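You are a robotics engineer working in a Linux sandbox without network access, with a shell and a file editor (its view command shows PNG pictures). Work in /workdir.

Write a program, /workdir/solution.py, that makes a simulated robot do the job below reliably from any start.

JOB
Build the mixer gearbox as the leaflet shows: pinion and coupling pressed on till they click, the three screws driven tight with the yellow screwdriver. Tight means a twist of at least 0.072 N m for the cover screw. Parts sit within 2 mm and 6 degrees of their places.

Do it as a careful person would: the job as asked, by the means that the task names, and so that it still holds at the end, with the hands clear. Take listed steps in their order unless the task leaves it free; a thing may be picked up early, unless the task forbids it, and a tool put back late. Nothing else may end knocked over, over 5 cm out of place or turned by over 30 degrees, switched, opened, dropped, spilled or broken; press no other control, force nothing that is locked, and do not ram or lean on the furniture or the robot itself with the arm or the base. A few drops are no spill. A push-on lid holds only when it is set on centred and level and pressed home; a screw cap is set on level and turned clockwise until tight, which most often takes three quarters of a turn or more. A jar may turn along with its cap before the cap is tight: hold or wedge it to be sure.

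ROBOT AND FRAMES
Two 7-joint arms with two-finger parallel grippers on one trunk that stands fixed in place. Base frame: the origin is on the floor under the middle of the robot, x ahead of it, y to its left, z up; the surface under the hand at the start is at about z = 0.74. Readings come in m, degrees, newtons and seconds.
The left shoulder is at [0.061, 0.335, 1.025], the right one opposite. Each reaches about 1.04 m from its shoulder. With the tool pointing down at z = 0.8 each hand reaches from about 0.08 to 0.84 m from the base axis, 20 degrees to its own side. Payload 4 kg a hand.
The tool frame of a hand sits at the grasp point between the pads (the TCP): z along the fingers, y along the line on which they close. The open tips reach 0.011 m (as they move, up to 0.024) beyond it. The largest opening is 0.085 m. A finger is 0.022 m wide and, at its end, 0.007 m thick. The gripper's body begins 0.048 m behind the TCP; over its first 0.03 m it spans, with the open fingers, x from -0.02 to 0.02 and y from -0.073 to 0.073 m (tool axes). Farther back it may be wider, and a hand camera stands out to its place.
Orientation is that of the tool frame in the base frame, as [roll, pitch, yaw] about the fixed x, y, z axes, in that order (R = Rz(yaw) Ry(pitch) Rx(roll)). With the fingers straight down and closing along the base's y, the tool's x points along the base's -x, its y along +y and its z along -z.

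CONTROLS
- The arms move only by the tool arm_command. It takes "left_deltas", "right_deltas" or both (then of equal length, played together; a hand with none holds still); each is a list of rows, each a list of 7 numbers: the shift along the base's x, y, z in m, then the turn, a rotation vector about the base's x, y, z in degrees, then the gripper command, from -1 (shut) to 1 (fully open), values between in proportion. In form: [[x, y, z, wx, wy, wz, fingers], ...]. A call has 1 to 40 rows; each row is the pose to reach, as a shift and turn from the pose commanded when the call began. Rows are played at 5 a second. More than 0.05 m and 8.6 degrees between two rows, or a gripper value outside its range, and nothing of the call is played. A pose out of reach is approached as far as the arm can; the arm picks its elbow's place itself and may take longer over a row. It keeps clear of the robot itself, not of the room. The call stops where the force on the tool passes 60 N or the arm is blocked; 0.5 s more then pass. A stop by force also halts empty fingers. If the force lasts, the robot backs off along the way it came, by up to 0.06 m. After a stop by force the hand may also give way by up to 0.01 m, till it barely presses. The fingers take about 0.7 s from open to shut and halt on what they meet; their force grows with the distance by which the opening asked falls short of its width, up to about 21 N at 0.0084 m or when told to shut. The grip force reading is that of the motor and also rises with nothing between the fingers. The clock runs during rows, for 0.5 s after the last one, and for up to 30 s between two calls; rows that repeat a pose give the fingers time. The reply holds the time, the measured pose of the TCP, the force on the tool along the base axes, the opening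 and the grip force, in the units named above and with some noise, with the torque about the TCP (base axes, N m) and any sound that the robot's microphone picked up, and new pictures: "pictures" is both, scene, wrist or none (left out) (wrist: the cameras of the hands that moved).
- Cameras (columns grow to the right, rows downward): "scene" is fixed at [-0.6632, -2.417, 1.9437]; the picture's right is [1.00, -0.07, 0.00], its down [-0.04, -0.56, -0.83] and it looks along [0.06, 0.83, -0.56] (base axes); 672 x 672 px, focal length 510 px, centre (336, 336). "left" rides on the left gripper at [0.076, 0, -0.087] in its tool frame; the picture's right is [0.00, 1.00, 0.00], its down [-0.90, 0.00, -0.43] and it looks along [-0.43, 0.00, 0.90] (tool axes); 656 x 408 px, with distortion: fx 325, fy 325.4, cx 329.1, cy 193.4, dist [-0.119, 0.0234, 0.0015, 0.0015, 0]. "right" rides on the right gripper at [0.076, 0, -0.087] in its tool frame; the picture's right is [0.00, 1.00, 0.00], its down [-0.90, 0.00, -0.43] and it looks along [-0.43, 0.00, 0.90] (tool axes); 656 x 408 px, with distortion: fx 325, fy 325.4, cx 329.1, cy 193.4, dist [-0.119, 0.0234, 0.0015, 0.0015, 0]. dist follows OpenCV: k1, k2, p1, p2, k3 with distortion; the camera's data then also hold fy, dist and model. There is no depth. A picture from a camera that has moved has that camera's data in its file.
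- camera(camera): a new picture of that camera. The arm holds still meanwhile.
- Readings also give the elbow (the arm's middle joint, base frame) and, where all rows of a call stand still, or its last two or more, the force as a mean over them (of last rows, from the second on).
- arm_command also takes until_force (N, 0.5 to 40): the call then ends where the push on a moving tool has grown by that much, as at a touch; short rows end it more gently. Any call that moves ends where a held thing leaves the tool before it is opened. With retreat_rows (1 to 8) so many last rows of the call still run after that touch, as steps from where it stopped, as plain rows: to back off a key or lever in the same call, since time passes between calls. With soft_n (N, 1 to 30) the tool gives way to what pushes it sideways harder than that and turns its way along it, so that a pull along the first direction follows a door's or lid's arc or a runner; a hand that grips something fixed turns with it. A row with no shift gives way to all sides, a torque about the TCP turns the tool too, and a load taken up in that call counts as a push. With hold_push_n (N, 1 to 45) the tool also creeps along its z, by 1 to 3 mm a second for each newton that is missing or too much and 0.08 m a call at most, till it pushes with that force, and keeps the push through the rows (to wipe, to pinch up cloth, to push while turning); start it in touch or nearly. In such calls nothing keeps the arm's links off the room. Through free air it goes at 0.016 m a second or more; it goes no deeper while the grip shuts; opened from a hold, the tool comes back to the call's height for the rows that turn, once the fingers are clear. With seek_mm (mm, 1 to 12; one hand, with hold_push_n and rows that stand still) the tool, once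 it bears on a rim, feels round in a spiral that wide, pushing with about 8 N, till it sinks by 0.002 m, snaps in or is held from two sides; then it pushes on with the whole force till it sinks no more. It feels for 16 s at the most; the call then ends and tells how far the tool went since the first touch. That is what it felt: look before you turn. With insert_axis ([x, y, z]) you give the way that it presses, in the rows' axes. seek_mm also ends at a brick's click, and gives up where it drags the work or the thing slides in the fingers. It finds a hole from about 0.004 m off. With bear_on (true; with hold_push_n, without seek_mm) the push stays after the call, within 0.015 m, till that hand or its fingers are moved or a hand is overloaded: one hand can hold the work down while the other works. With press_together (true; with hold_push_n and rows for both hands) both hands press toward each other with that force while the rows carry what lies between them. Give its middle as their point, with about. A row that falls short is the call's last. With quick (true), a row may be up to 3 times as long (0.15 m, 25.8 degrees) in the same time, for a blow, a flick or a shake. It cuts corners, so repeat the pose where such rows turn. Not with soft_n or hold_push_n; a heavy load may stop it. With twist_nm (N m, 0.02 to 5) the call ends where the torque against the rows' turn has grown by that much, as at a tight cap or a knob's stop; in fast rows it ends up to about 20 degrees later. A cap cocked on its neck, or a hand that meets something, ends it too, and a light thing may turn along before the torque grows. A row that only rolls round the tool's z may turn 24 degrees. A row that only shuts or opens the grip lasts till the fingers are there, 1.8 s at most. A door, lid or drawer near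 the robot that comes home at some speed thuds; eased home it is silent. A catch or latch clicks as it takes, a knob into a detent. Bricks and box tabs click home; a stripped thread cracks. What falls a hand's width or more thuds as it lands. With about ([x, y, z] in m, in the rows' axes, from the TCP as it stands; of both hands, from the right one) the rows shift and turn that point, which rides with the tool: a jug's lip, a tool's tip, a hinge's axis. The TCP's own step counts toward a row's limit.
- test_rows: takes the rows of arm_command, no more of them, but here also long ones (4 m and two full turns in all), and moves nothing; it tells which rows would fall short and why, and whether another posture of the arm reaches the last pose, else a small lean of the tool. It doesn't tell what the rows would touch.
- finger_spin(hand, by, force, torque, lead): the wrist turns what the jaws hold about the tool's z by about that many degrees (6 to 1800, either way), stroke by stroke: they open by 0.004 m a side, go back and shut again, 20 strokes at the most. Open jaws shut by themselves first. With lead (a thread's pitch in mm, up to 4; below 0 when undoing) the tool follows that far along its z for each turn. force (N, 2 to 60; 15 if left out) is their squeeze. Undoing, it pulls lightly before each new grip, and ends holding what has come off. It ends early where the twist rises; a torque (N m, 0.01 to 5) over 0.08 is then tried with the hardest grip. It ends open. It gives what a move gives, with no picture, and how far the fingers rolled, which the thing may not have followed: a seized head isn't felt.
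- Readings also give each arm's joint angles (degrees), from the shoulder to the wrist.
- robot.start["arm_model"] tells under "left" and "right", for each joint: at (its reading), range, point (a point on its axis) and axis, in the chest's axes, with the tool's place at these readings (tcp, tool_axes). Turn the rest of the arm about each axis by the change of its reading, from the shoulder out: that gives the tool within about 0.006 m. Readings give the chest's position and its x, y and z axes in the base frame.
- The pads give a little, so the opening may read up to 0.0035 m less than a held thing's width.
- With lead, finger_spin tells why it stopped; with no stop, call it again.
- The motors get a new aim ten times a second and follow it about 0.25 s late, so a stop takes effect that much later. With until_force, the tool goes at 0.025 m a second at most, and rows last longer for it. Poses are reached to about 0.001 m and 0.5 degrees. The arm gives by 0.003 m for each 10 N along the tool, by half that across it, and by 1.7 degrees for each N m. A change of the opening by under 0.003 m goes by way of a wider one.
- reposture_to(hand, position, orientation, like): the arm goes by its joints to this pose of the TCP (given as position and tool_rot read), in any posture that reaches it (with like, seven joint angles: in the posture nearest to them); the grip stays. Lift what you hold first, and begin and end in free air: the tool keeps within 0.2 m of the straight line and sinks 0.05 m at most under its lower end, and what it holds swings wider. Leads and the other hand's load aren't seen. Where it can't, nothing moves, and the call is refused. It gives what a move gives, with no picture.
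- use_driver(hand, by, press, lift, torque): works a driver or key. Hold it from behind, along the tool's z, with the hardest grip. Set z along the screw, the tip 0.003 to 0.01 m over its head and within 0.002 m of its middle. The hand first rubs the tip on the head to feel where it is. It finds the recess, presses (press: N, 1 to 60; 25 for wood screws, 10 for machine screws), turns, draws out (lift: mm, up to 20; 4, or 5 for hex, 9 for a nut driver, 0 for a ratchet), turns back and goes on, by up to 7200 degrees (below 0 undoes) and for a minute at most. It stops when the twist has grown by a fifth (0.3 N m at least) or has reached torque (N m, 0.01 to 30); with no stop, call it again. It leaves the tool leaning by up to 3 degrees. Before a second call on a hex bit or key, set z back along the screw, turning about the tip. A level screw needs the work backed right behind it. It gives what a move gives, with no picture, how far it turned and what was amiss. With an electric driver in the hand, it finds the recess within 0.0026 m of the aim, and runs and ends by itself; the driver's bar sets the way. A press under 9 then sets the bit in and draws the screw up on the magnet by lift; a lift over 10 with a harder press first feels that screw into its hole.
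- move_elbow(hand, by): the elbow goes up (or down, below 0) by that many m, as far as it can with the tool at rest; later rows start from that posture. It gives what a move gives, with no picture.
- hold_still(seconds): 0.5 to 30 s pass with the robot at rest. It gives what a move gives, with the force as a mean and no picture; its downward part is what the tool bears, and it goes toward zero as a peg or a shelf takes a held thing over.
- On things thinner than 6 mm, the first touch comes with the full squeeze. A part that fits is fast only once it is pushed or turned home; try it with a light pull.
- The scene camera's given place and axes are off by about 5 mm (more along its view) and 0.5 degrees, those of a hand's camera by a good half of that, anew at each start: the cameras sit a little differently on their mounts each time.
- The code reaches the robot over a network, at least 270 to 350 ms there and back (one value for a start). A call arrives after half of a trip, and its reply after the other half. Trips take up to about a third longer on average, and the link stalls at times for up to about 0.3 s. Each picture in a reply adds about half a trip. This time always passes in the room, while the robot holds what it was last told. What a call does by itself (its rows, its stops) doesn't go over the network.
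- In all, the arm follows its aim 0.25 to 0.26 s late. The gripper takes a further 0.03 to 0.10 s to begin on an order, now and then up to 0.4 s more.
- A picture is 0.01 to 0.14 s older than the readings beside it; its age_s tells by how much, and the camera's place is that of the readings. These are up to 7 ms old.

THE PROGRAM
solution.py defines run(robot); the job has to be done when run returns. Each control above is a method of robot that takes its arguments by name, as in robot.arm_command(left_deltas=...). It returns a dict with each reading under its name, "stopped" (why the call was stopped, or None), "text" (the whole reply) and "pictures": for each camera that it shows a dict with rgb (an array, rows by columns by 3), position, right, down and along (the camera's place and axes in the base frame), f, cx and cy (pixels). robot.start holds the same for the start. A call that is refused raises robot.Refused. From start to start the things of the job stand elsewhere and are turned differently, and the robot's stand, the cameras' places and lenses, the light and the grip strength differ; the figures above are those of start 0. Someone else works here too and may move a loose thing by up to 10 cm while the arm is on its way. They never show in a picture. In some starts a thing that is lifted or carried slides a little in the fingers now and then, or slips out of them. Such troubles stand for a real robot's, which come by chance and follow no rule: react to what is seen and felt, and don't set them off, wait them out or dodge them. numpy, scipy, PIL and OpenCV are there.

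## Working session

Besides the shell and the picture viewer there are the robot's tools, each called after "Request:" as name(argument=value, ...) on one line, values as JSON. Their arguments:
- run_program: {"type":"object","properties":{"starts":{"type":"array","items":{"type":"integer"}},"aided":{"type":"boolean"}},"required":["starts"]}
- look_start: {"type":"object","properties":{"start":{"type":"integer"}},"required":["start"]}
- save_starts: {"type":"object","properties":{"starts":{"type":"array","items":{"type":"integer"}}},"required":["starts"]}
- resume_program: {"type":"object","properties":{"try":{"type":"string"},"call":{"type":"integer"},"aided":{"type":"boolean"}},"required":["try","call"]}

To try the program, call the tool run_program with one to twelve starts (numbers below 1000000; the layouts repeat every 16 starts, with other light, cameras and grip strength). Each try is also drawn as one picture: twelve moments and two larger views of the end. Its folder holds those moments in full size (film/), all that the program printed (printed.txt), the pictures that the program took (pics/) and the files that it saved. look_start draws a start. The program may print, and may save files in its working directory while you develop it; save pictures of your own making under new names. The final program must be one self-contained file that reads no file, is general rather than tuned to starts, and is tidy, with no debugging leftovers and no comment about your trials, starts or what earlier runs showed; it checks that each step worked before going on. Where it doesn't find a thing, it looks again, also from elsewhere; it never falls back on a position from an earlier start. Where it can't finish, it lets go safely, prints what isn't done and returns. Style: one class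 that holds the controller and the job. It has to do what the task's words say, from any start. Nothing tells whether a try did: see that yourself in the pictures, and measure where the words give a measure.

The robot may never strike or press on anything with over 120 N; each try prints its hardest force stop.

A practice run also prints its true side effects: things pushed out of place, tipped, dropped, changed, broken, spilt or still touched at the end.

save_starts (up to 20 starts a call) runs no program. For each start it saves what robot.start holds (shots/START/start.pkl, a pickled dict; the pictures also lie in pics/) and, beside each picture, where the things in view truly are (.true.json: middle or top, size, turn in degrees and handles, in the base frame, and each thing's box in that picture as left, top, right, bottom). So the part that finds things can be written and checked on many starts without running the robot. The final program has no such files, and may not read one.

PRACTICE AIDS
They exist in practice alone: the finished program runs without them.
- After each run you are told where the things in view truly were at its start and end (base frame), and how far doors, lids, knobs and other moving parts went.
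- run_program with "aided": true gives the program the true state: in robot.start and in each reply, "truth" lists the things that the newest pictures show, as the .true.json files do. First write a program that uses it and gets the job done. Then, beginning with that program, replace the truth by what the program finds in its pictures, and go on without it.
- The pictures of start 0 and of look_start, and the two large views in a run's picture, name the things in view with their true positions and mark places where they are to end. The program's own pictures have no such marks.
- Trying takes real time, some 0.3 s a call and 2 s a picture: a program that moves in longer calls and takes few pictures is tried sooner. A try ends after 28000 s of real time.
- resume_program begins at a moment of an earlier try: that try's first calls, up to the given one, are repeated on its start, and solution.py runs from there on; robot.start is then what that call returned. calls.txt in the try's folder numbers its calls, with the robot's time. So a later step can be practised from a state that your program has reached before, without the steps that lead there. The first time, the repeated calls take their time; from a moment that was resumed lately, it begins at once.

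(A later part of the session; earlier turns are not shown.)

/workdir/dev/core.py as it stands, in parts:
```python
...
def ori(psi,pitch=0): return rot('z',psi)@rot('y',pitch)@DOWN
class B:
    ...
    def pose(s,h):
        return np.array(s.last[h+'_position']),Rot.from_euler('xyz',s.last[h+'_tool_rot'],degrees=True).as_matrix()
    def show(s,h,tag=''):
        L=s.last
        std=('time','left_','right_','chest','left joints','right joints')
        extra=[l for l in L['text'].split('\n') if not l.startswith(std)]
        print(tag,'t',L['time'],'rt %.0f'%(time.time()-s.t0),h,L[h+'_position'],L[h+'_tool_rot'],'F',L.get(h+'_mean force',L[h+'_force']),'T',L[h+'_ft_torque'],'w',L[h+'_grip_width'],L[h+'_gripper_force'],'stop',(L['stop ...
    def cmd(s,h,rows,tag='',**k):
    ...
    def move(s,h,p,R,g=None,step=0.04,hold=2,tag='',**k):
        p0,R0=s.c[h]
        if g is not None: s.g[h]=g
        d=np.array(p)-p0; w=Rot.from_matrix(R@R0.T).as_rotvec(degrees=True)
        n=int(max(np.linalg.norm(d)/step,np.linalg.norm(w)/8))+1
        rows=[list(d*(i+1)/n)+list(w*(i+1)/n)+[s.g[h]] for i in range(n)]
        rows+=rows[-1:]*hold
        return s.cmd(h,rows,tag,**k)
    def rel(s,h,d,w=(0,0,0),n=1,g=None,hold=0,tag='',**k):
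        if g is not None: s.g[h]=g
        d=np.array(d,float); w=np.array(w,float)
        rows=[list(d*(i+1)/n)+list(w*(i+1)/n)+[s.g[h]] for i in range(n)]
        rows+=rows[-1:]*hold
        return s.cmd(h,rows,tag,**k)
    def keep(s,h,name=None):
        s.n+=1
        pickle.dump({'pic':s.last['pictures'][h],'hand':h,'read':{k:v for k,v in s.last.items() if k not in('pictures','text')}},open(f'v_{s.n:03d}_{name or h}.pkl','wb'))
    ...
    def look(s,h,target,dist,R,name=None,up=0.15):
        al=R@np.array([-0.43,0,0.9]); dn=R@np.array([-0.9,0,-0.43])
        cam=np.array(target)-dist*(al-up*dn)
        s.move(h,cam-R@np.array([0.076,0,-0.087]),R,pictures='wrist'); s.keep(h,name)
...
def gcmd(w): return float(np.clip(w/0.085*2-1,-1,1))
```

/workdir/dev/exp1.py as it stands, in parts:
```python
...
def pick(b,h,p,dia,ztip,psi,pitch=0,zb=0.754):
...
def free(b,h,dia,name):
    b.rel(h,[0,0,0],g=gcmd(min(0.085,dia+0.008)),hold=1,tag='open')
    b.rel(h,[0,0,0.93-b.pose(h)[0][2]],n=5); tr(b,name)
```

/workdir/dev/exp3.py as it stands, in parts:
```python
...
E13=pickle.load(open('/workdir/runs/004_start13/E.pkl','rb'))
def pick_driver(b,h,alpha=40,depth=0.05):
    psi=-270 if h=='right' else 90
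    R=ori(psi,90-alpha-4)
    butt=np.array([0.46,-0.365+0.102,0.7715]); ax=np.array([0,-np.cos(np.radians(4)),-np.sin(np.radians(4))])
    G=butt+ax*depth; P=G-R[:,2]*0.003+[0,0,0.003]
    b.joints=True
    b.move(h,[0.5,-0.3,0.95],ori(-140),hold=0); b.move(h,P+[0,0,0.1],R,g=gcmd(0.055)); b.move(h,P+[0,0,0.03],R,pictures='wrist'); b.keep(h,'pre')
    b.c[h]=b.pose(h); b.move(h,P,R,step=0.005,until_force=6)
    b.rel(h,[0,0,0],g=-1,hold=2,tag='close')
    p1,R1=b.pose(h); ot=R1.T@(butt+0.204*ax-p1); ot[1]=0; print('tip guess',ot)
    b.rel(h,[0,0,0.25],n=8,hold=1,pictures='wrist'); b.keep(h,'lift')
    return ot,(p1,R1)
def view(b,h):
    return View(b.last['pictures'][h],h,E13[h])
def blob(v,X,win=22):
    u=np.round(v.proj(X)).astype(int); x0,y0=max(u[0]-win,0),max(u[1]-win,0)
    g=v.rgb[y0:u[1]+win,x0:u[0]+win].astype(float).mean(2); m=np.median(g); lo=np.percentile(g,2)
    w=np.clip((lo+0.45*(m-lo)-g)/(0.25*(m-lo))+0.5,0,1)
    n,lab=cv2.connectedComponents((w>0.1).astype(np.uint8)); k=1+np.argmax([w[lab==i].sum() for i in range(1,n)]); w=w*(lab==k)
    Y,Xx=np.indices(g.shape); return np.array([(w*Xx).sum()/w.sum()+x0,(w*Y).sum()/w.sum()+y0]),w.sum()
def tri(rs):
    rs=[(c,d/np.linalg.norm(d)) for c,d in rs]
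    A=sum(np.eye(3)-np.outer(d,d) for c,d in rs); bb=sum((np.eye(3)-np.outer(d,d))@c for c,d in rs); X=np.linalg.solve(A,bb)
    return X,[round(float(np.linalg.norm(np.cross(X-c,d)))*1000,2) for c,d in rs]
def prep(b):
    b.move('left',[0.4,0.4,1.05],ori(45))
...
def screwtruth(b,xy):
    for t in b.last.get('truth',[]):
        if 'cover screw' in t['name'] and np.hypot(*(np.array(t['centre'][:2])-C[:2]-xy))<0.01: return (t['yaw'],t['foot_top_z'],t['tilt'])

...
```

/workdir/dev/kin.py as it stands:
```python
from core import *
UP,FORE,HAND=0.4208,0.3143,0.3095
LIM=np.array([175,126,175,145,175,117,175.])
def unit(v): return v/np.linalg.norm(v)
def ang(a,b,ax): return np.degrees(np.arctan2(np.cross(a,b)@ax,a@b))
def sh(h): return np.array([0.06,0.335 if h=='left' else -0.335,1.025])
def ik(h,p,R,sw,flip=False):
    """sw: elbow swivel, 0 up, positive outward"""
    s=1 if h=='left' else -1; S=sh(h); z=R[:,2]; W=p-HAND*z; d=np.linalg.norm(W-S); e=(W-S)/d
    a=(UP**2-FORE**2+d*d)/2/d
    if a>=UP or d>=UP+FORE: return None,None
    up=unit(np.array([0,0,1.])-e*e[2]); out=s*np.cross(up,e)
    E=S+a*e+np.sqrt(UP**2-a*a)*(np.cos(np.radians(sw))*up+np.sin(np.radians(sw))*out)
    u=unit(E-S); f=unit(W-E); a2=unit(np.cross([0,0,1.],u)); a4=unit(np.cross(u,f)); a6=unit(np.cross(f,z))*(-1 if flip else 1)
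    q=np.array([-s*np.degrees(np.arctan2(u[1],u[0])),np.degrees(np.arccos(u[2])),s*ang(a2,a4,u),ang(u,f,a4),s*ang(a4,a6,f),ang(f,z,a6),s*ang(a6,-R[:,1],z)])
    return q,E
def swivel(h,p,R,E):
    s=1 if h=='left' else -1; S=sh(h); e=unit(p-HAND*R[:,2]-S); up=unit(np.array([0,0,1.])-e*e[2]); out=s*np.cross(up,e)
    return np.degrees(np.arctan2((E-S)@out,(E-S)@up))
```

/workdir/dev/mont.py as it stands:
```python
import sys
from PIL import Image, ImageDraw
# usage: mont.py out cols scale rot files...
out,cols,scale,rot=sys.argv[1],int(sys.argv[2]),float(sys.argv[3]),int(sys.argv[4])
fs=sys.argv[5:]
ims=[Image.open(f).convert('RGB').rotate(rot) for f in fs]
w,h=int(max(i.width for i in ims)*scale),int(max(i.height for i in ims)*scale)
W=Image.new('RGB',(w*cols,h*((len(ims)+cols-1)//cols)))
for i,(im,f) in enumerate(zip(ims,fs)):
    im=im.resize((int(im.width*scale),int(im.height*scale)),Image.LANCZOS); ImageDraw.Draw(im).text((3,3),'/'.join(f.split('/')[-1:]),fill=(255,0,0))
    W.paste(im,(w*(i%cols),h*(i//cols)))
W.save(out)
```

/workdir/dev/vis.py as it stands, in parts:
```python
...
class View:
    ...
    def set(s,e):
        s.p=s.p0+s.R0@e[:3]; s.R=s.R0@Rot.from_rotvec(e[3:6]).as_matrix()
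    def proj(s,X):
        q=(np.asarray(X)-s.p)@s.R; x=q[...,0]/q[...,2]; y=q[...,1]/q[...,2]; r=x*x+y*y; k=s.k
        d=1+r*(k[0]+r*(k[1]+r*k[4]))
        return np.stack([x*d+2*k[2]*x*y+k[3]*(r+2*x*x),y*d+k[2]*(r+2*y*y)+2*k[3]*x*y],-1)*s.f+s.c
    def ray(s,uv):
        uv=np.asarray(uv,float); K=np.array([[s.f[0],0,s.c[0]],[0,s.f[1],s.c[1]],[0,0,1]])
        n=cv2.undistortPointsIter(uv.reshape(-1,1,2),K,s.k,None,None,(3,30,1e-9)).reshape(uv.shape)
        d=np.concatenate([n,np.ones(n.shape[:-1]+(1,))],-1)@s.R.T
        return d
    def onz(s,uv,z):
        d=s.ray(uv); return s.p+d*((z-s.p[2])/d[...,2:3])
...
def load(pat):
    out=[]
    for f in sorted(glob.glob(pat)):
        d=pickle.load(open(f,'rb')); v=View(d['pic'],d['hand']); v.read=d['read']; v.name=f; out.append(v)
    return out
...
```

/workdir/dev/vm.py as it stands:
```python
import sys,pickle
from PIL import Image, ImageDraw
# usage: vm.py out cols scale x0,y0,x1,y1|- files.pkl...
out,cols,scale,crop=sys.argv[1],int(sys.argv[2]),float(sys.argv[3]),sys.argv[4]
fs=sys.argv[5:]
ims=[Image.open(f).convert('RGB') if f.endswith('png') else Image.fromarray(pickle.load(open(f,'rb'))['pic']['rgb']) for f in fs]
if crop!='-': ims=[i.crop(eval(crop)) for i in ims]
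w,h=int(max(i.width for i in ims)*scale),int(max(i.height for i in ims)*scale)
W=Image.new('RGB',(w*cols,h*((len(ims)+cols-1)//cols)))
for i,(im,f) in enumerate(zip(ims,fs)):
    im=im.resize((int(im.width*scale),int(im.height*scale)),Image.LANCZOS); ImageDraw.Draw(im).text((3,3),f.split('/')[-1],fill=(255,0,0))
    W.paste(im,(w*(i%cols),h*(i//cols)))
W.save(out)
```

```bash
cd /workdir; cat >> dev/exp3.py <<'E'
from kin import *
def rpy(R): return [float(x) for x in Rot.from_matrix(R).as_euler('xyz',degrees=True)]
def repost(b,h,p,R,sw,flip):
    q,E=ik(h,np.array(p),R,sw,flip); print('like',np.round(q))
    b.last=b.r.reposture_to(hand=h,position=[float(x) for x in p],orientation=rpy(R),like=[float(x) for x in q]); b.c[h]=b.pose(h); b.show(h,'repost')
def pick_driver2(b,h,al,depth=0.044):
    R=ori(90,86.2-al); t=np.radians(3.8)
    butt=np.array([0.46,-0.365+0.102,0.7727]); ax=np.array([0,-np.cos(t),-np.sin(t)])
    G=butt+ax*depth; P=G-R[:,2]*0.002; P[2]=0.7785
    b.joints=True
    b.move(h,[0.5,-0.3,1.05],ori(-140),hold=0,g=gcmd(0.055))
    repost(b,h,P+[0.02,0,0.25],R,20,True)
    b.move(h,P+[0,0,0.03],R,pictures='wrist'); b.keep(h,'pre')
    b.c[h]=b.pose(h); b.move(h,P,R,step=0.005,until_force=6)
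    b.rel(h,[0,0,0],g=-1,hold=2,tag='close',pictures='wrist'); b.keep(h,'closed')
    p1,R1=b.pose(h); ot=R1.T@(butt+0.204*ax-p1); ot[1]=0; print('tip guess',ot)
    v=view(b,h); a=R1.T@ax; u,ar=blob(v,p1+R1@(ot-0.0075*a)); X=v.onz(u,0.7597); ot=R1.T@(X-p1)+0.0075*a; print('tip seen',ot,u,ar)
    b.rel(h,[0,0,0.25],n=8,hold=1,pictures='wrist'); b.keep(h,'lift')
    return ot,a,(p1,R1)
E
cat > solution.py <<'E'
import sys; sys.path.insert(0,'/workdir/dev')
from exp3 import *
def run(robot):
    b=B(robot); al=32
    b.move('left',[0.4,0.4,1.05],ori(45))
    h='right'; b.h=h
    for p,xy in [([0.686,-0.035],[0,0.075])]:
        off=pick(b,h,p,0.009,0.7665,-180)
        put(b,h,'screw',off,xy,0.8465,-180,3); free(b,h,0.009,'screw')
    ot,ax,rest=pick_driver2(b,h,al)
    T=np.array([0.48,-0.05,0.81])
    R=ori(0,-al); b.move(h,T-R@ot+[0,0,0.1],R); 
    b.last=robot.move_elbow(hand=h,by=-0.05); b.show(h,'elbow')
    b.move(h,T-R@ot,R,pictures='wrist'); b.keep(h,'own'); p,R1=b.pose(h)
    v=view(b,h); mid=p+R1@(ot-0.0075*ax); u,a=blob(v,mid); rs=[(v.p,v.ray(u))]; print('own',u,a)
    b.move('left',[0.45,0.25,1.05],ori(150),hold=0); b.move('left',[0.5,0.18,1.0],ori(250),hold=0)
    b.look('left',T,0.26,ori(270,-25),'tip',up=0.0); v=view(b,'left'); u,a=blob(v,mid); rs.append((v.p,v.ray(u))); print('left',u,a)
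    b.move('left',[0.45,0.35,1.05],ori(150))
    X,e=tri(rs); ot2=R1.T@(X-p)+0.0075*ax; print('TIP',ot,ot2,e); ot=ot2
    b.rel(h,[0,0,0.09],n=3)
    def tipat(tag):
        p,R1=b.pose(h); L=b.last; s=''
        if L.get('pictures') and h in L['pictures']:
            v=view(b,h); u,a=blob(v,p+R1@(ot-0.0075*ax),12); s='blob %s %.0f'%(np.round(u,1),a)
        print('  >',tag,'t',L['time'],'tip',np.round((p+R1@ot-T)*1000,1),'psi %.1f'%np.degrees(np.arctan2(R1[1,1],R1[0,1])-np.pi/2),'F',L[h+'_force'],'Tz',L[h+'_ft_torque'],(L['stopped'] or '')[-50:],screwtruth(b,xy),[l for l in L['text'].split('\n') if 'heard' in l or 'reach' in l],'sw %.0f'%swivel(h,p,R1,np.array(L[h+'_elbow'])),s,flush=True)
    def goto(dz,psi,n=None,**k):
        R=ori(psi,-al); b.move(h,T+[0,0,dz]-R@ot,R,**k)
    xy=np.array([0,0.075]); T=C+[0,0.075,0.860]; p0=30
    goto(0.03,p0+50); 
    goto(0.01,p0+50); b.c[h]=b.pose(h); goto(0.003,p0+50,pictures='wrist'); b.keep(h,'over'); tipat('over')
    b.show=lambda *a,**k:None
    for i in range(14):
        b.rel(h,[0,0,0],hold=4,hold_push_n=6,insert_axis=[0,0,-1]); tipat('press')
        p,R1=b.pose(h); about=list(R1@ot)
        if (p+R1@ot-T)[2]<-0.009: break
        b.rel(h,[0,0,0],[0,0,-100],n=12,hold_push_n=6,insert_axis=[0,0,-1],about=about,twist_nm=0.09,pictures='wrist')
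        b.keep(h,'stroke'); tipat('turn%d'%i)
        p,R1=b.pose(h); zt=(p+R1@ot-T)[2]
        if zt<-0.012: break
        b.rel(h,[0,0,0.008],hold=1); goto(max(zt+0.007,0.0),p0+50,pictures='wrist'); b.keep(h,'back'); tipat('back')
    b.rel(h,[0,0,0.03])
    print('\n'*60)
E
```

```text
(no output)
```

Request:
run_program(starts=[13], aided=true)

```text
start 13: the program ran to its end; ended at 97 s after 34 calls; force stops 0; side effects: gear driver is still touched; picture: runs/016_start13/film.png
truly, at the start (base frame, m): white gear middle [0.41, 0.094, 0.763], turned 37.0 degrees; blue gear middle [0.555, 0.097, 0.767], turned -95.0 degrees; black gear middle [0.49, 0.235, 0.78], turned 20.0 degrees; long bush middle [0.554, 0.226, 0.763], turned -113.0 degrees; short bush middle [0.643, 0.226, 0.759], turned 170.0 degrees; ball bearing middle [0.405, -0.08, 0.759], turned 117.0 degrees; gearbox cover middle [0.619, -0.345, 0.772], turned -84.0 degrees; brass pinion middle [0.716, -0.01, 0.763], turned -41.0 degrees; cover screw middle [0.696, -0.178, 0.763], turned -41.0 degrees; cover screw middle [0.686, -0.035, 0.763], turned 57.0 degrees; cover screw middle [0.502, -0.393, 0.763], turned 146.0 degrees; drive coupling middle [0.409, -0.203, 0.764], turned 40.0 degrees; gear case middle [0.59, -0.1, 0.802], turned -90.0 degrees; cross screwdriver middle [0.46, -0.365, 0.769], turned -90.0 degrees; green work board middle [0.565, -0.1, 0.752], turned -90.0 degrees; leaflet middle [0.858, -0.157, 0.873], turned -87.0 degrees
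truly, at the end (base frame, m): white gear middle [0.41, 0.094, 0.763], turned 37.0 degrees; blue gear middle [0.555, 0.097, 0.767], turned -95.0 degrees; black gear middle [0.49, 0.235, 0.78], turned 20.0 degrees; ball bearing middle [0.405, -0.08, 0.759], turned 117.0 degrees; gearbox cover middle [0.619, -0.345, 0.772], turned -84.0 degrees; brass pinion middle [0.716, -0.01, 0.763], turned -41.0 degrees; cover screw middle [0.696, -0.178, 0.763], turned -41.0 degrees; cover screw middle [0.589, -0.025, 0.851], turned -19.0 degrees; cover screw middle [0.502, -0.393, 0.763], turned 146.0 degrees; drive coupling middle [0.409, -0.203, 0.764], turned 40.0 degrees; cross screwdriver middle [0.584, -0.018, 0.981], turned 159.0 degrees; gear case middle [0.589, -0.1, 0.802], turned -90.0 degrees; green work board middle [0.565, -0.1, 0.752], turned -90.0 degrees; leaflet middle [0.858, -0.157, 0.873], turned -87.0 degrees
, 0.978] [179.9, 32.1, -179.8] F [0.11, 0.17, -1.47] T [-0.01, 0.04, 0.01] w 0.0335 22.0 stop  [] q [-0.6, 37.8, -75.2, 108.3, -105.3, -69.9, -102.4] el [0.3094, -0.3433, 1.3593]
own [322.18091576  62.28570374] 96.39707112970711
 t 71.6 rt 69 left [0.4503, 0.2496, 1.0495] [-179.9, 0.1, -30.2] F [0.8, 0.1, -0.1] T [0.01, 0.05, -0.01] w 0.085 0.0 stop  [] q [5.7, 13.2, -7.5, 90.8, 2.0, 76.2, 16.7] el [0.1553, 0.3257, 1.436]
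 t 75.1 rt 72 left [0.5, 0.1795, 1.0003] [-179.8, 0.0, 70.0] F [0.4, 0.3, -0.1] T [0.03, 0.0, 0.04] w 0.085 0.0 stop  [] q [24.6, 23.5, 8.9, 85.3, -3.7, 71.6, -85.3] el [0.2164, 0.2644, 1.4085]
 t 77.1 rt 75 left [0.4814, 0.0466, 0.9312] [179.9, 25.0, 90.0] F [0.29, -0.89, -0.56] T [0.04, 0.0, -0.02] w 0.085 0.1 stop  [] q [20.8, 27.5, 1.5, 98.9, -32.6, 49.6, -89.0] el [0.2467, 0.2674, 1.3996]
left [338.14901194 205.0531407 ] 91.63328868050903
 t 81.8 rt 79 left [0.4505, 0.3502, 1.0511] [179.9, -0.1, -30.0] F [-0.13, 0.37, -0.13] T [0.0, -0.02, 0.02] w 0.085 0.1 stop  [] q [-10.6, 12.1, -9.1, 92.0, 1.8, 76.0, 31.2] el [0.1442, 0.3494, 1.4343]
TIP [0.0809878  0.00270424 0.14636067] [ 0.07528604 -0.00463797  0.14627707] [6.4, 6.4]
 t 83.3 rt 80 right [0.4732, -0.0542, 1.0678] [179.9, 32.0, -179.9] F [-0.1, -0.4, -0.8] T [0.03, 0.01, -0.01] w 0.0335 22.3 stop  [] q [-5.8, 31.9, -83.0, 98.3, -115.1, -76.9, -89.5] el [0.2761, -0.3627, 1.3841]
 t 86.8 rt 83 right [0.586, -0.0368, 1.054] [180.0, 32.1, -99.8] F [-0.02, -0.16, -0.62] T [-0.01, 0.01, 0.02] w 0.033 21.4 stop  [] q [-17.2, 66.7, -106.0, 72.3, -118.5, -80.6, 17.2] el [0.4239, -0.457, 1.195]
 t 88.2 rt 85 right [0.5849, -0.0366, 1.0339] [180.0, 32.1, -99.8] F [0.06, 0.21, -1.2] T [-0.04, -0.06, 0.0] w 0.033 21.7 stop  [] q [-17.7, 68.7, -105.9, 75.0, -116.6, -79.1, 16.1] el [0.4294, -0.4602, 1.1865]
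 t 89.7 rt 87 right [0.5832, -0.0377, 1.0264] [180.0, 32.1, -99.8] F [-0.13, 0.05, -0.77] T [-0.03, -0.01, 0.01] w 0.033 21.3 stop  [] q [-18.2, 69.2, -105.6, 76.3, -116.3, -78.3, 15.6] el [0.426, -0.4644, 1.1797]
  > over t 89.7 tip [0.1 0.3 2.5] psi 80.2 F [-0.1, 0.5, -0.5] Tz [-0.03, -0.01, 0.01]  (61.0, [0.842, 0.86], 0) [] sw 92 blob [333.5  45.6] 49
  > press t 91.8 tip [-0.2  0.4 -5.4] psi 80.2 F [-0.4, -0.2, 6.8] Tz [-0.06, 0.12, 0.01]  (61.0, [0.842, 0.86], 0) [] sw 92 
  > turn0 t 95.4 tip [ -0.9   1.1 -12.1] psi -20.1 F [-0.3, 1.2, -1.0] Tz [-0.04, -0.05, -0.04]  (-19.0, [0.842, 0.86], 0) [] sw 46 blob [331.7  45. ] 99
```

```bash
cd /workdir; sed -n '/^like/,$p' runs/016_start13/printed.txt | grep . | cut -c1-300
```

```text
like [  15.   37.  -32.   87. -127. -106.   35.]
repost t 48.4 rt 46 right [0.4798, -0.3052, 1.0285] [-179.8, -54.2, -90.2] F [0.8, 0.6, 0.2] T [-0.04, 0.05, 0.04] w 0.0548 0.0 stop  [] q [15.2, 37.6, -30.0, 87.0, -126.9, -104.9, 35.4] el [0.3068, -0.2671, 1.3593]
 t 50.9 rt 49 right [0.4579, -0.3066, 0.8071] [-179.8, -54.2, -90.2] F [0.1, 0.09, -0.51] T [-0.01, -0.01, -0.02] w 0.0548 0.1 stop  [] q [18.7, 58.2, -25.3, 98.3, -121.6, -85.7, 11.1] el [0.3993, -0.2209, 1.2481]
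 t 53.6 rt 50 right [0.4611, -0.3034, 0.7793] [179.5, -54.1, -89.6] F [-0.2, 0.18, -0.03] T [-0.01, 0.0, -0.02] w 0.0548 0.0 stop  [] q [19.3, 61.8, -24.3, 96.6, -120.7, -84.4, 10.3] el [0.4118, -0.2119, 1.2275]
close t 55.4 rt 53 right [0.461, -0.3034, 0.7794] [179.4, -54.1, -89.6] F [-0.31, 0.3, 0.0] T [-0.01, 0.04, -0.02] w 0.0335 21.6 stop  [] q [19.3, 61.8, -24.3, 96.6, -120.8, -84.4, 10.3] el [0.4118, -0.2119, 1.2275]
tip guess [0.07928216 0.         0.14402151]
tip seen [0.0809878  0.00270424 0.14636067] [336.0926569   44.54018227] 88.86254935138184
 t 58.3 rt 56 right [0.462, -0.3049, 1.0298] [179.5, -54.1, -89.6] F [-0.4, 0.9, -0.5] T [0.07, -0.01, -0.02] w 0.0335 21.6 stop  [] q [15.8, 35.8, -29.9, 89.8, -128.7, -104.5, 34.3] el [0.2961, -0.27, 1.3681]
 t 62.8 rt 59 right [0.4748, -0.0517, 1.0783] [-179.6, 32.1, -179.7] F [0.12, 0.24, -0.88] T [0.0, 0.0, -0.03] w 0.0335 21.2 stop  [] q [29.7, 11.8, -22.3, 97.1, -144.2, -55.7, -67.0] el [0.1359, -0.2931, 1.4379]
elbow t 65.9 rt 62 right [0.475, -0.0516, 1.0784] [-180.0, 32.1, -179.8] F [-0.9, 0.0, -1.0] T [0.0, -0.03, 0.01] w 0.0335 21.3 stop  [] q [-5.4, 31.6, -83.1, 96.4, -115.7, -78.1, -88.0] el [0.2706, -0.359, 1.3839]
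 t 67.8 rt 65 right [0.4755, -0.0514, 0.978] [179.9, 32.1, -179.8] F [0.11, 0.17, -1.47] T [-0.01, 0.04, 0.01] w 0.0335 22.0 stop  [] q [-0.6, 37.8, -75.2, 108.3, -105.3, -69.9, -102.4] el [0.3094, -0.3433, 1.3593]
own [322.18091576  62.28570374] 96.39707112970711
 t 71.6 rt 69 left [0.4503, 0.2496, 1.0495] [-179.9, 0.1, -30.2] F [0.8, 0.1, -0.1] T [0.01, 0.05, -0.01] w 0.085 0.0 stop  [] q [5.7, 13.2, -7.5, 90.8, 2.0, 76.2, 16.7] el [0.1553, 0.3257, 1.436]
 t 75.1 rt 72 left [0.5, 0.1795, 1.0003] [-179.8, 0.0, 70.0] F [0.4, 0.3, -0.1] T [0.03, 0.0, 0.04] w 0.085 0.0 stop  [] q [24.6, 23.5, 8.9, 85.3, -3.7, 71.6, -85.3] el [0.2164, 0.2644, 1.4085]
 t 77.1 rt 75 left [0.4814, 0.0466, 0.9312] [179.9, 25.0, 90.0] F [0.29, -0.89, -0.56] T [0.04, 0.0, -0.02] w 0.085 0.1 stop  [] q [20.8, 27.5, 1.5, 98.9, -32.6, 49.6, -89.0] el [0.2467, 0.2674, 1.3996]
left [338.14901194 205.0531407 ] 91.63328868050903
 t 81.8 rt 79 left [0.4505, 0.3502, 1.0511] [179.9, -0.1, -30.0] F [-0.13, 0.37, -0.13] T [0.0, -0.02, 0.02] w 0.085 0.1 stop  [] q [-10.6, 12.1, -9.1, 92.0, 1.8, 76.0, 31.2] el [0.1442, 0.3494, 1.4343]
TIP [0.0809878  0.00270424 0.14636067] [ 0.07528604 -0.00463797  0.14627707] [6.4, 6.4]
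 t 83.3 rt 80 right [0.4732, -0.0542, 1.0678] [179.9, 32.0, -179.9] F [-0.1, -0.4, -0.8] T [0.03, 0.01, -0.01] w 0.0335 22.3 stop  [] q [-5.8, 31.9, -83.0, 98.3, -115.1, -76.9, -89.5] el [0.2761, -0.3627, 1.3841]
 t 86.8 rt 83 right [0.586, -0.0368, 1.054] [180.0, 32.1, -99.8] F [-0.02, -0.16, -0.62] T [-0.01, 0.01, 0.02] w 0.033 21.4 stop  [] q [-17.2, 66.7, -106.0, 72.3, -118.5, -80.6, 17.2] el [0.4239, -0.457, 1.195]
 t 88.2 rt 85 right [0.5849, -0.0366, 1.0339] [180.0, 32.1, -99.8] F [0.06, 0.21, -1.2] T [-0.04, -0.06, 0.0] w 0.033 21.7 stop  [] q [-17.7, 68.7, -105.9, 75.0, -116.6, -79.1, 16.1] el [0.4294, -0.4602, 1.1865]
 t 89.7 rt 87 right [0.5832, -0.0377, 1.0264] [180.0, 32.1, -99.8] F [-0.13, 0.05, -0.77] T [-0.03, -0.01, 0.01] w 0.033 21.3 stop  [] q [-18.2, 69.2, -105.6, 76.3, -116.3, -78.3, 15.6] el [0.426, -0.4644, 1.1797]
  > over t 89.7 tip [0.1 0.3 2.5] psi 80.2 F [-0.1, 0.5, -0.5] Tz [-0.03, -0.01, 0.01]  (61.0, [0.842, 0.86], 0) [] sw 92 blob [333.5  45.6] 49
  > press t 91.8 tip [-0.2  0.4 -5.4] psi 80.2 F [-0.4, -0.2, 6.8] Tz [-0.06, 0.12, 0.01]  (61.0, [0.842, 0.86], 0) [] sw 92 
  > turn0 t 95.4 tip [ -0.9   1.1 -12.1] psi -20.1 F [-0.3, 1.2, -1.0] Tz [-0.04, -0.05, -0.04]  (-19.0, [0.842, 0.86], 0) [] sw 46 blob [331.7  45. ] 99
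```

```bash
cd /workdir; ls runs/016_start13/*.pkl; python dev/vm.py pics/a.png 3 0.9 - runs/016_start13/v_00[4-9]*.pkl;python dev/vm.py pics/b.png 5 3.5 285,0,385,100 runs/016_start13/v_00[4-689]*.pkl;  python dev/mont.py pics/c.png 1 1 0 pics/a.png pics/b.png
```

```text
runs/016_start13/v_001_screw.pkl
runs/016_start13/v_002_screw.pkl
runs/016_start13/v_003_pre.pkl
runs/016_start13/v_004_closed.pkl
runs/016_start13/v_005_lift.pkl
runs/016_start13/v_006_own.pkl
runs/016_start13/v_007_tip.pkl
runs/016_start13/v_008_over.pkl
runs/016_start13/v_009_stroke.pkl
```

View /workdir/pics/c.png

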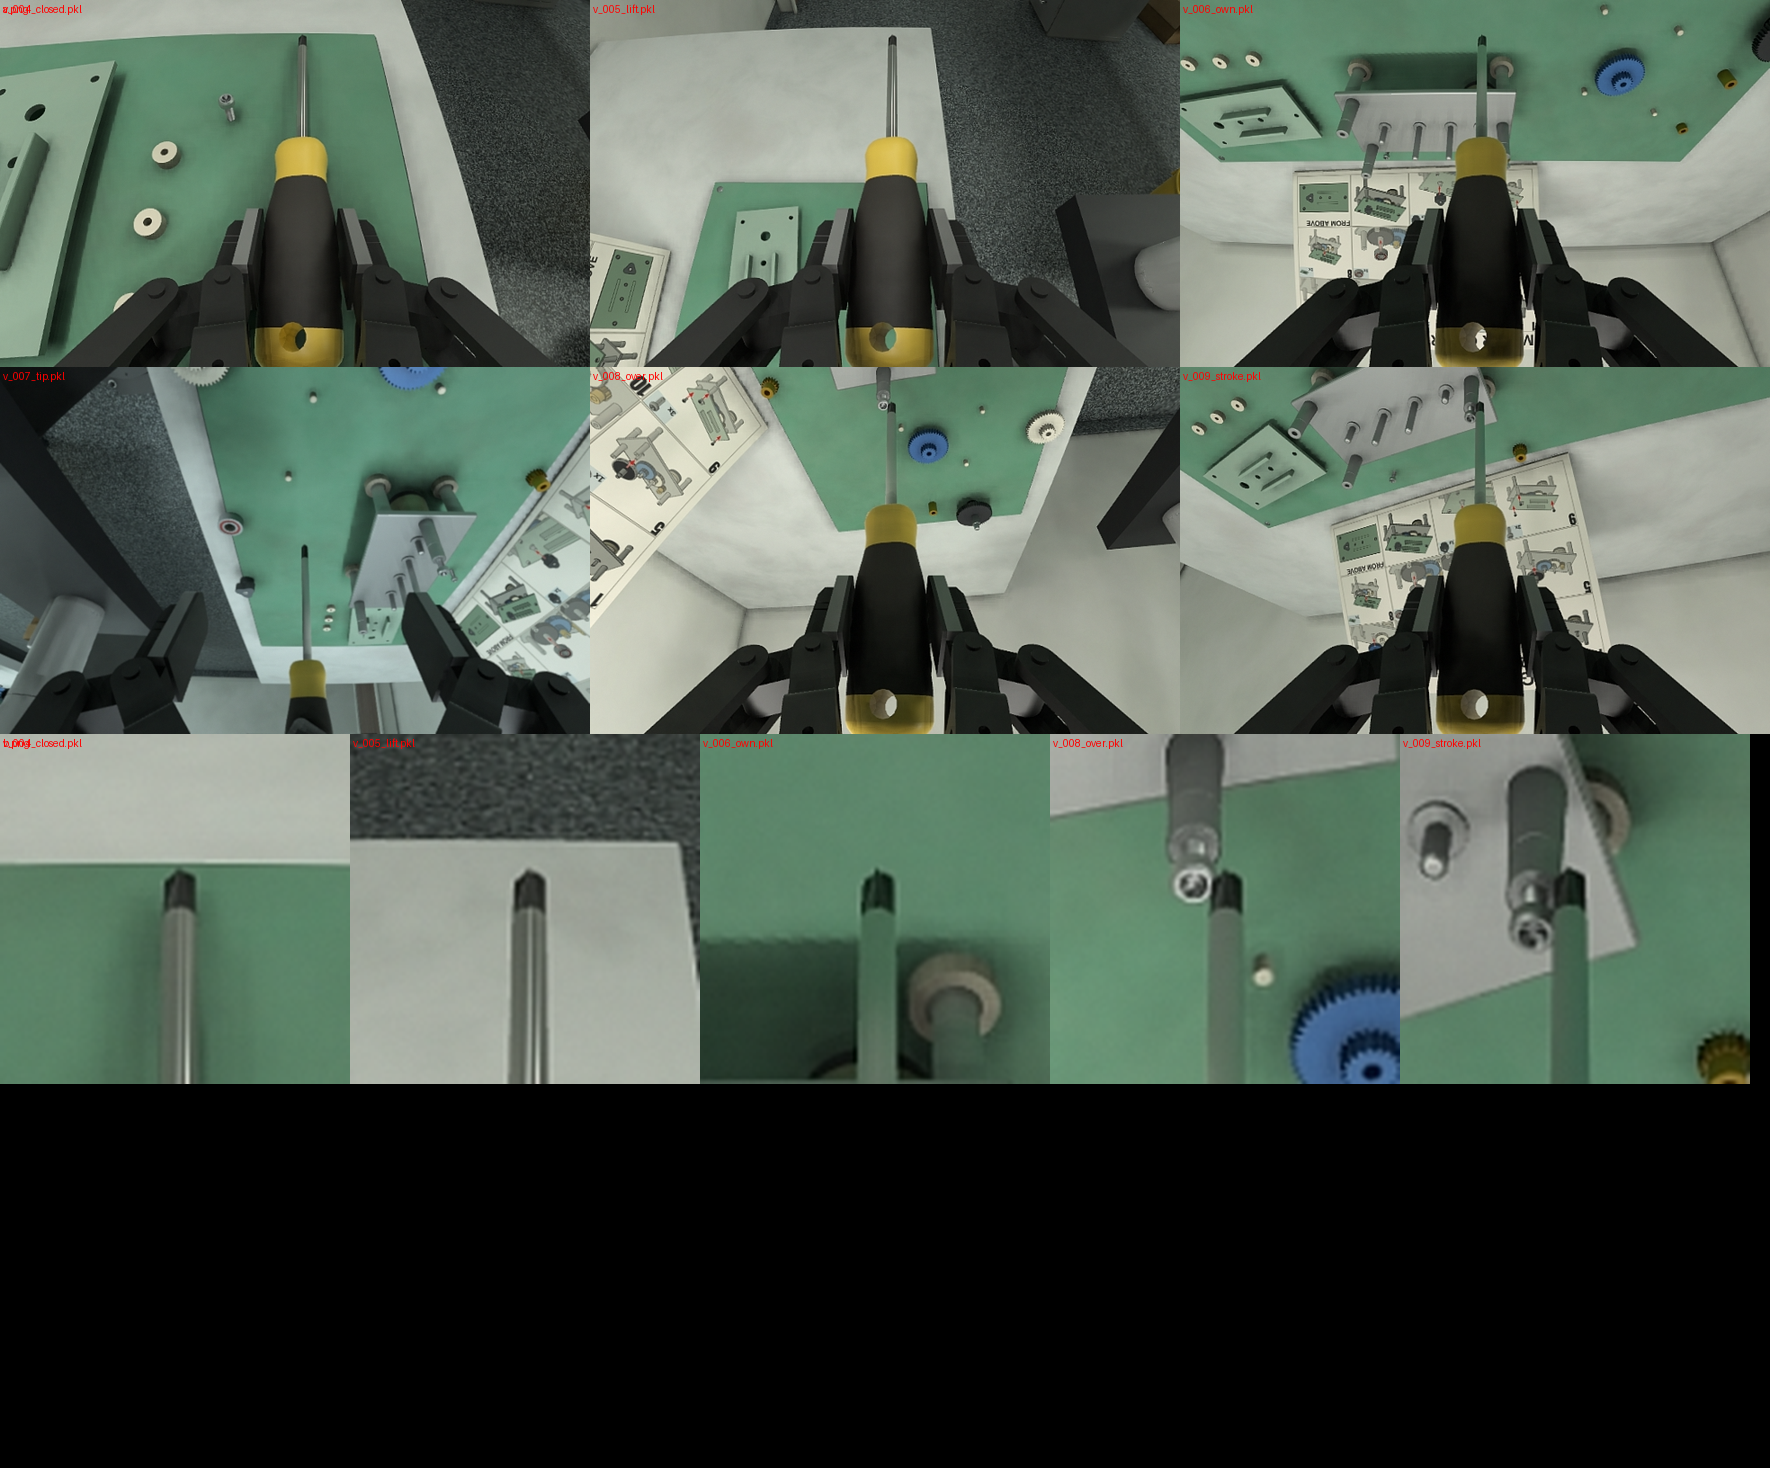

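```bash
cd /workdir; python - <<'E'
s=open('dev/exp3.py').read()
i=s.index('def blob'); j=s.index('def tri')
s=s[:i]+'''def blob(v,X,win=22):
    u=np.round(v.proj(X)).astype(int); k=v.f[0]/((X-v.p)@v.R[:,2])*0.001
    g=np.log(v.rgb.astype(np.float32).mean(2)+12)
    w=int(round(2.2*k))*2+1; box=cv2.blur(g,(w,w)); d=int(round(6*k))
    sur=np.minimum.reduce([np.roll(box,d,1),np.roll(box,-d,1),np.roll(box,d+2,0),np.roll(box,-d-2,0)])
    S=sur-box; x0,y0=max(u[0]-win,0),max(u[1]-win,0); S=S[y0:u[1]+win,x0:u[0]+win]
    i,j=np.unravel_index(S.argmax(),S.shape); i+=y0; j+=x0
    lo,hi=np.exp(box[i,j]),np.exp(sur[i,j]); G=np.exp(g[max(i-2*d,0):i+2*d+1,j-d:j+d+1]); wt=np.clip(((lo+hi)/2-G)/(0.5*(hi-lo))+0.5,0,1)
    n,lab=cv2.connectedComponents((wt>0.3).astype(np.uint8),connectivity=4); wt=wt*(cv2.dilate((lab==lab[i-max(i-2*d,0),d]).astype(np.uint8),np.ones((3,3),np.uint8)))
    Y,Xx=np.indices(G.shape); return np.array([(wt*Xx).sum()/wt.sum()+j-d,(wt*Y).sum()/wt.sum()+max(i-2*d,0)]),wt.sum()
'''+s[j:]
open('dev/exp3.py','w').write(s)
E
cat > /tmp/t.py <<'E'
import sys; sys.path.insert(0,'dev')
from exp3 import *
V=load('runs/016_start13/v_00[4-9]*.pkl')
def pose(v,h='right'): return np.array(v.read[h+'_position']),Rot.from_euler('xyz',v.read[h+'_tool_rot'],degrees=True).as_matrix()
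rs=[]
for v in V:
    v.set(E13[v.hand]); p,R=pose(v); u,a=blob(v,p+R@np.array([0.077,0.002,0.14])); print(v.name,u,a); rs.append((R.T@(v.p-p),R.T@v.ray(u)))
X,e=tri(rs[2:4]); print(X+0.0075*np.array([.53,0,.848]),e)
E
python /tmp/t.py
```

```text
runs/016_start13/v_004_closed.pkl [336.10037763  44.63451967] 91.44292
runs/016_start13/v_005_lift.pkl [335.957818   44.8599282] 83.377304
runs/016_start13/v_006_own.pkl [335.3678379  45.0295488] 84.02435
runs/016_start13/v_007_tip.pkl [338.27923006 204.91581353] 81.46749
runs/016_start13/v_008_over.pkl [335.19578279  44.76487933] 85.065155
runs/016_start13/v_009_stroke.pkl [332.79465818  44.09956538] 89.78395
[0.07998551 0.00137749 0.14469927] [0.18, 0.18]
```

Request:
run_program(starts=[13], aided=true)

```text
start 13: the program ran to its end; ended at 163 s after 61 calls; force stops 0; side effects: gear driver is still touched; picture: runs/017_start13/film.png
truly, at the start (base frame, m): white gear middle [0.41, 0.094, 0.763], turned 37.0 degrees; blue gear middle [0.555, 0.097, 0.767], turned -95.0 degrees; black gear middle [0.49, 0.235, 0.78], turned 20.0 degrees; long bush middle [0.554, 0.226, 0.763], turned -113.0 degrees; short bush middle [0.643, 0.226, 0.759], turned 170.0 degrees; ball bearing middle [0.405, -0.08, 0.759], turned 117.0 degrees; gearbox cover middle [0.619, -0.345, 0.772], turned -84.0 degrees; brass pinion middle [0.716, -0.01, 0.763], turned -41.0 degrees; cover screw middle [0.696, -0.178, 0.763], turned -41.0 degrees; cover screw middle [0.686, -0.035, 0.763], turned 57.0 degrees; cover screw middle [0.502, -0.393, 0.763], turned 146.0 degrees; drive coupling middle [0.409, -0.203, 0.764], turned 40.0 degrees; gear case middle [0.59, -0.1, 0.802], turned -90.0 degrees; cross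 screwdriver middle [0.46, -0.365, 0.769], turned -90.0 degrees; green work board middle [0.565, -0.1, 0.752], turned -90.0 degrees; leaflet middle [0.858, -0.157, 0.873], turned -87.0 degrees
truly, at the end (base frame, m): white gear middle [0.41, 0.094, 0.763], turned 37.0 degrees; blue gear middle [0.555, 0.097, 0.767], turned -95.0 degrees; black gear middle [0.49, 0.235, 0.78], turned 20.0 degrees; long bush middle [0.554, 0.226, 0.763], turned -113.0 degrees; short bush middle [0.643, 0.226, 0.759], turned 170.0 degrees; ball bearing middle [0.405, -0.08, 0.759], turned 117.0 degrees; gearbox cover middle [0.619, -0.345, 0.772], turned -84.0 degrees; brass pinion middle [0.716, -0.01, 0.763], turned -41.0 degrees; cover screw middle [0.696, -0.178, 0.763], turned -41.0 degrees; cover screw middle [0.59, -0.025, 0.849], turned 139.0 degrees; drive coupling middle [0.409, -0.203, 0.764], turned 40.0 degrees; cross screwdriver middle [0.588, -0.031, 0.982], turned -97.0 degrees; gear case middle [0.59, -0.1, 0.802], turned -90.0 degrees; green work board middle [0.565, -0.1, 0.752], turned -90.0 degrees; leaflet middle [0.858, -0.157, 0.873], turned -87.0 degrees
[331.3  43.8] 95
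  > back t 104.7 tip [ 0.4  0.5 -0.7] psi 80.0 F [0.0, -0.3, -0.6] Tz [0.01, -0.02, 0.0]  (-103.0, [0.841, 0.859], 0) [] sw 84 blob [331.5  43.5] 107
  > press t 106.8 tip [-1.1  1.7 -2.7] psi 80.0 F [-1.5, 0.4, 5.3] Tz [0.06, 0.18, 0.01]  (-103.0, [0.841, 0.859], 0) [] sw 84 
  > turn2 t 110.3 tip [ 0.9  0.9 -4. ] psi -20.2 F [0.5, 0.0, 4.4] Tz [-0.03, 0.07, 0.0]  (166.0, [0.841, 0.859], 0) [] sw 38 blob [331.2  42.6] 97
  > back t 115.7 tip [-0.4  2.  -0.6] psi 80.3 F [0.4, -0.8, -0.9] Tz [-0.02, 0.0, -0.02]  (166.0, [0.841, 0.859], 0) [] sw 81 blob [331.5  42.8] 88
  > press t 117.8 tip [-1.3  2.  -2.9] psi 80.3 F [-0.7, -0.3, 5.7] Tz [-0.01, 0.1, -0.01]  (166.0, [0.841, 0.859], 0) [] sw 81 
  > turn3 t 121.3 tip [-0.8  3.  -4.3] psi -19.7 F [0.9, -1.0, 4.7] Tz [-0.02, -0.03, 0.03]  (75.0, [0.841, 0.859], 0) [] sw 34 blob [329.5  45.8] 88
  > back t 126.6 tip [ 0.5  1.7 -0.9] psi 80.0 F [-0.2, -0.3, -0.1] Tz [0.02, -0.01, 0.05]  (75.0, [0.841, 0.859], 0) [] sw 77 blob [329.2  46.2] 83
  > press t 128.7 tip [ 0.4  1.2 -1.3] psi 80.0 F [-0.3, -0.6, 5.3] Tz [-0.01, 0.04, -0.01]  (75.0, [0.841, 0.859], 0) [] sw 78 
  > turn4 t 132.4 tip [ 0.6  0.7 -1.5] psi -20.2 F [-1.0, -0.8, 5.1] Tz [-0.21, 0.03, -0.03]  (-23.0, [0.841, 0.859], 0) [] sw 30 blob [328.5  45.4] 94
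  > back t 137.8 tip [-0.7 -0.7  1.4] psi 80.0 F [0.1, -0.3, -1.0] Tz [-0.03, 0.01, 0.02]  (-23.0, [0.841, 0.859], 0) [] sw 75 blob [328.2  46.4] 83
  > press t 139.9 tip [-0.   1.1 -1.6] psi 80.0 F [-0.8, -0.1, 5.6] Tz [-0.03, 0.02, 0.02]  (-23.0, [0.841, 0.859], 0) [] sw 75 
  > turn5 t 143.4 tip [ 0.1  0.1 -1.8] psi -19.7 F [-1.5, -0.8, 4.4] Tz [-0.18, 0.06, 0.0]  (-122.0, [0.841, 0.859], 0) [] sw 27 blob [328.7  44.2] 91
  > back t 148.8 tip [-0.8 -1.9  0.6] psi 79.8 F [-0.8, 0.2, -0.7] Tz [-0.04, 0.01, -0.01]  (-122.0, [0.841, 0.859], 0) [] sw 72 blob [328.2  44.9] 85
  > press t 150.9 tip [-0.8 -1.2 -1.7] psi 79.8 F [-0.9, 0.7, 5.2] Tz [0.06, 0.03, -0.01]  (-122.0, [0.841, 0.859], 0) [] sw 72 
  > turn6 t 154.4 tip [ 0.3 -0.9 -2.1] psi -20.2 F [-1.1, -0.7, 4.9] Tz [-0.05, 0.09, 0.0]  (139.0, [0.84, 0.858], 0) [] sw 27 blob [329.5  40.7] 84
  > back t 159.8 tip [-1.6 -2.5  1.1] psi 80.0 F [-0.6, -0.1, -1.7] Tz [0.02, 0.0, -0.04]  (139.0, [0.84, 0.858], 0) [] sw 70 blob [329.5  40.6] 97
  > press t 161.8 tip [ -2.2  -3.3 -10.8] psi 80.0 F [0.4, -0.3, -1.5] Tz [-0.08, 0.04, -0.02]  (139.0, [0.84, 0.858], 0) [] sw 70
```

```bash
cd /workdir; grep -E '^(TIP|tip|  >)' runs/017_start13/printed.txt | cut -c1-300
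```

```text
tip guess [0.07882427 0.         0.14427209]
tip seen [0.08013848 0.00211845 0.14606026] [335.24457163  45.56339541] 91.15973
TIP [0.08013848 0.00211845 0.14606026] [0.07958105 0.00080231 0.14465847] [0.28, 0.28]
  > over t 82.8 tip [0.4 0.1 3.1] psi 79.8 F [0.3, -0.9, -1.1] Tz [0.01, -0.06, 0.0]  (63.0, [0.842, 0.86], 0) [] sw 93 blob [334.5  45.4] 90
  > press t 84.8 tip [ 0.9 -0.3 -2.8] psi 79.8 F [0.2, -1.0, 6.3] Tz [-0.05, 0.02, 0.01]  (63.0, [0.842, 0.86], 0) [] sw 92 
  > turn0 t 88.4 tip [ 1.4 -0.  -4. ] psi -20.1 F [-1.7, -2.2, 4.9] Tz [-0.13, 0.2, -0.02]  (-13.0, [0.842, 0.86], 0) [] sw 46 blob [332.6  42.2] 102
  > back t 93.7 tip [-1.2 -0.  -0.8] psi 80.0 F [0.2, 0.6, -1.3] Tz [0.01, -0.02, 0.0]  (-14.0, [0.842, 0.86], 0) [] sw 87 blob [332.4  42.4] 96
  > press t 95.8 tip [-0.6  0.3 -1.5] psi 79.9 F [-0.1, -0.4, 5.6] Tz [-0.05, 0.03, 0.0]  (-14.0, [0.842, 0.86], 0) [] sw 87 
  > turn1 t 99.3 tip [ 0.2  1.2 -3.8] psi -20.0 F [-0.6, 0.1, 6.0] Tz [-0.03, -0.05, 0.04]  (-104.0, [0.841, 0.859], 0) [] sw 41 blob [331.3  43.8] 95
  > back t 104.7 tip [ 0.4  0.5 -0.7] psi 80.0 F [0.0, -0.3, -0.6] Tz [0.01, -0.02, 0.0]  (-103.0, [0.841, 0.859], 0) [] sw 84 blob [331.5  43.5] 107
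  > press t 106.8 tip [-1.1  1.7 -2.7] psi 80.0 F [-1.5, 0.4, 5.3] Tz [0.06, 0.18, 0.01]  (-103.0, [0.841, 0.859], 0) [] sw 84 
  > turn2 t 110.3 tip [ 0.9  0.9 -4. ] psi -20.2 F [0.5, 0.0, 4.4] Tz [-0.03, 0.07, 0.0]  (166.0, [0.841, 0.859], 0) [] sw 38 blob [331.2  42.6] 97
  > back t 115.7 tip [-0.4  2.  -0.6] psi 80.3 F [0.4, -0.8, -0.9] Tz [-0.02, 0.0, -0.02]  (166.0, [0.841, 0.859], 0) [] sw 81 blob [331.5  42.8] 88
  > press t 117.8 tip [-1.3  2.  -2.9] psi 80.3 F [-0.7, -0.3, 5.7] Tz [-0.01, 0.1, -0.01]  (166.0, [0.841, 0.859], 0) [] sw 81 
  > turn3 t 121.3 tip [-0.8  3.  -4.3] psi -19.7 F [0.9, -1.0, 4.7] Tz [-0.02, -0.03, 0.03]  (75.0, [0.841, 0.859], 0) [] sw 34 blob [329.5  45.8] 88
  > back t 126.6 tip [ 0.5  1.7 -0.9] psi 80.0 F [-0.2, -0.3, -0.1] Tz [0.02, -0.01, 0.05]  (75.0, [0.841, 0.859], 0) [] sw 77 blob [329.2  46.2] 83
  > press t 128.7 tip [ 0.4  1.2 -1.3] psi 80.0 F [-0.3, -0.6, 5.3] Tz [-0.01, 0.04, -0.01]  (75.0, [0.841, 0.859], 0) [] sw 78 
  > turn4 t 132.4 tip [ 0.6  0.7 -1.5] psi -20.2 F [-1.0, -0.8, 5.1] Tz [-0.21, 0.03, -0.03]  (-23.0, [0.841, 0.859], 0) [] sw 30 blob [328.5  45.4] 94
  > back t 137.8 tip [-0.7 -0.7  1.4] psi 80.0 F [0.1, -0.3, -1.0] Tz [-0.03, 0.01, 0.02]  (-23.0, [0.841, 0.859], 0) [] sw 75 blob [328.2  46.4] 83
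  > press t 139.9 tip [-0.   1.1 -1.6] psi 80.0 F [-0.8, -0.1, 5.6] Tz [-0.03, 0.02, 0.02]  (-23.0, [0.841, 0.859], 0) [] sw 75 
  > turn5 t 143.4 tip [ 0.1  0.1 -1.8] psi -19.7 F [-1.5, -0.8, 4.4] Tz [-0.18, 0.06, 0.0]  (-122.0, [0.841, 0.859], 0) [] sw 27 blob [328.7  44.2] 91
  > back t 148.8 tip [-0.8 -1.9  0.6] psi 79.8 F [-0.8, 0.2, -0.7] Tz [-0.04, 0.01, -0.01]  (-122.0, [0.841, 0.859], 0) [] sw 72 blob [328.2  44.9] 85
  > press t 150.9 tip [-0.8 -1.2 -1.7] psi 79.8 F [-0.9, 0.7, 5.2] Tz [0.06, 0.03, -0.01]  (-122.0, [0.841, 0.859], 0) [] sw 72 
  > turn6 t 154.4 tip [ 0.3 -0.9 -2.1] psi -20.2 F [-1.1, -0.7, 4.9] Tz [-0.05, 0.09, 0.0]  (139.0, [0.84, 0.858], 0) [] sw 27 blob [329.5  40.7] 84
  > back t 159.8 tip [-1.6 -2.5  1.1] psi 80.0 F [-0.6, -0.1, -1.7] Tz [0.02, 0.0, -0.04]  (139.0, [0.84, 0.858], 0) [] sw 70 blob [329.5  40.6] 97
  > press t 161.8 tip [ -2.2  -3.3 -10.8] psi 80.0 F [0.4, -0.3, -1.5] Tz [-0.08, 0.04, -0.02]  (139.0, [0.84, 0.858], 0) [] sw 70 
```

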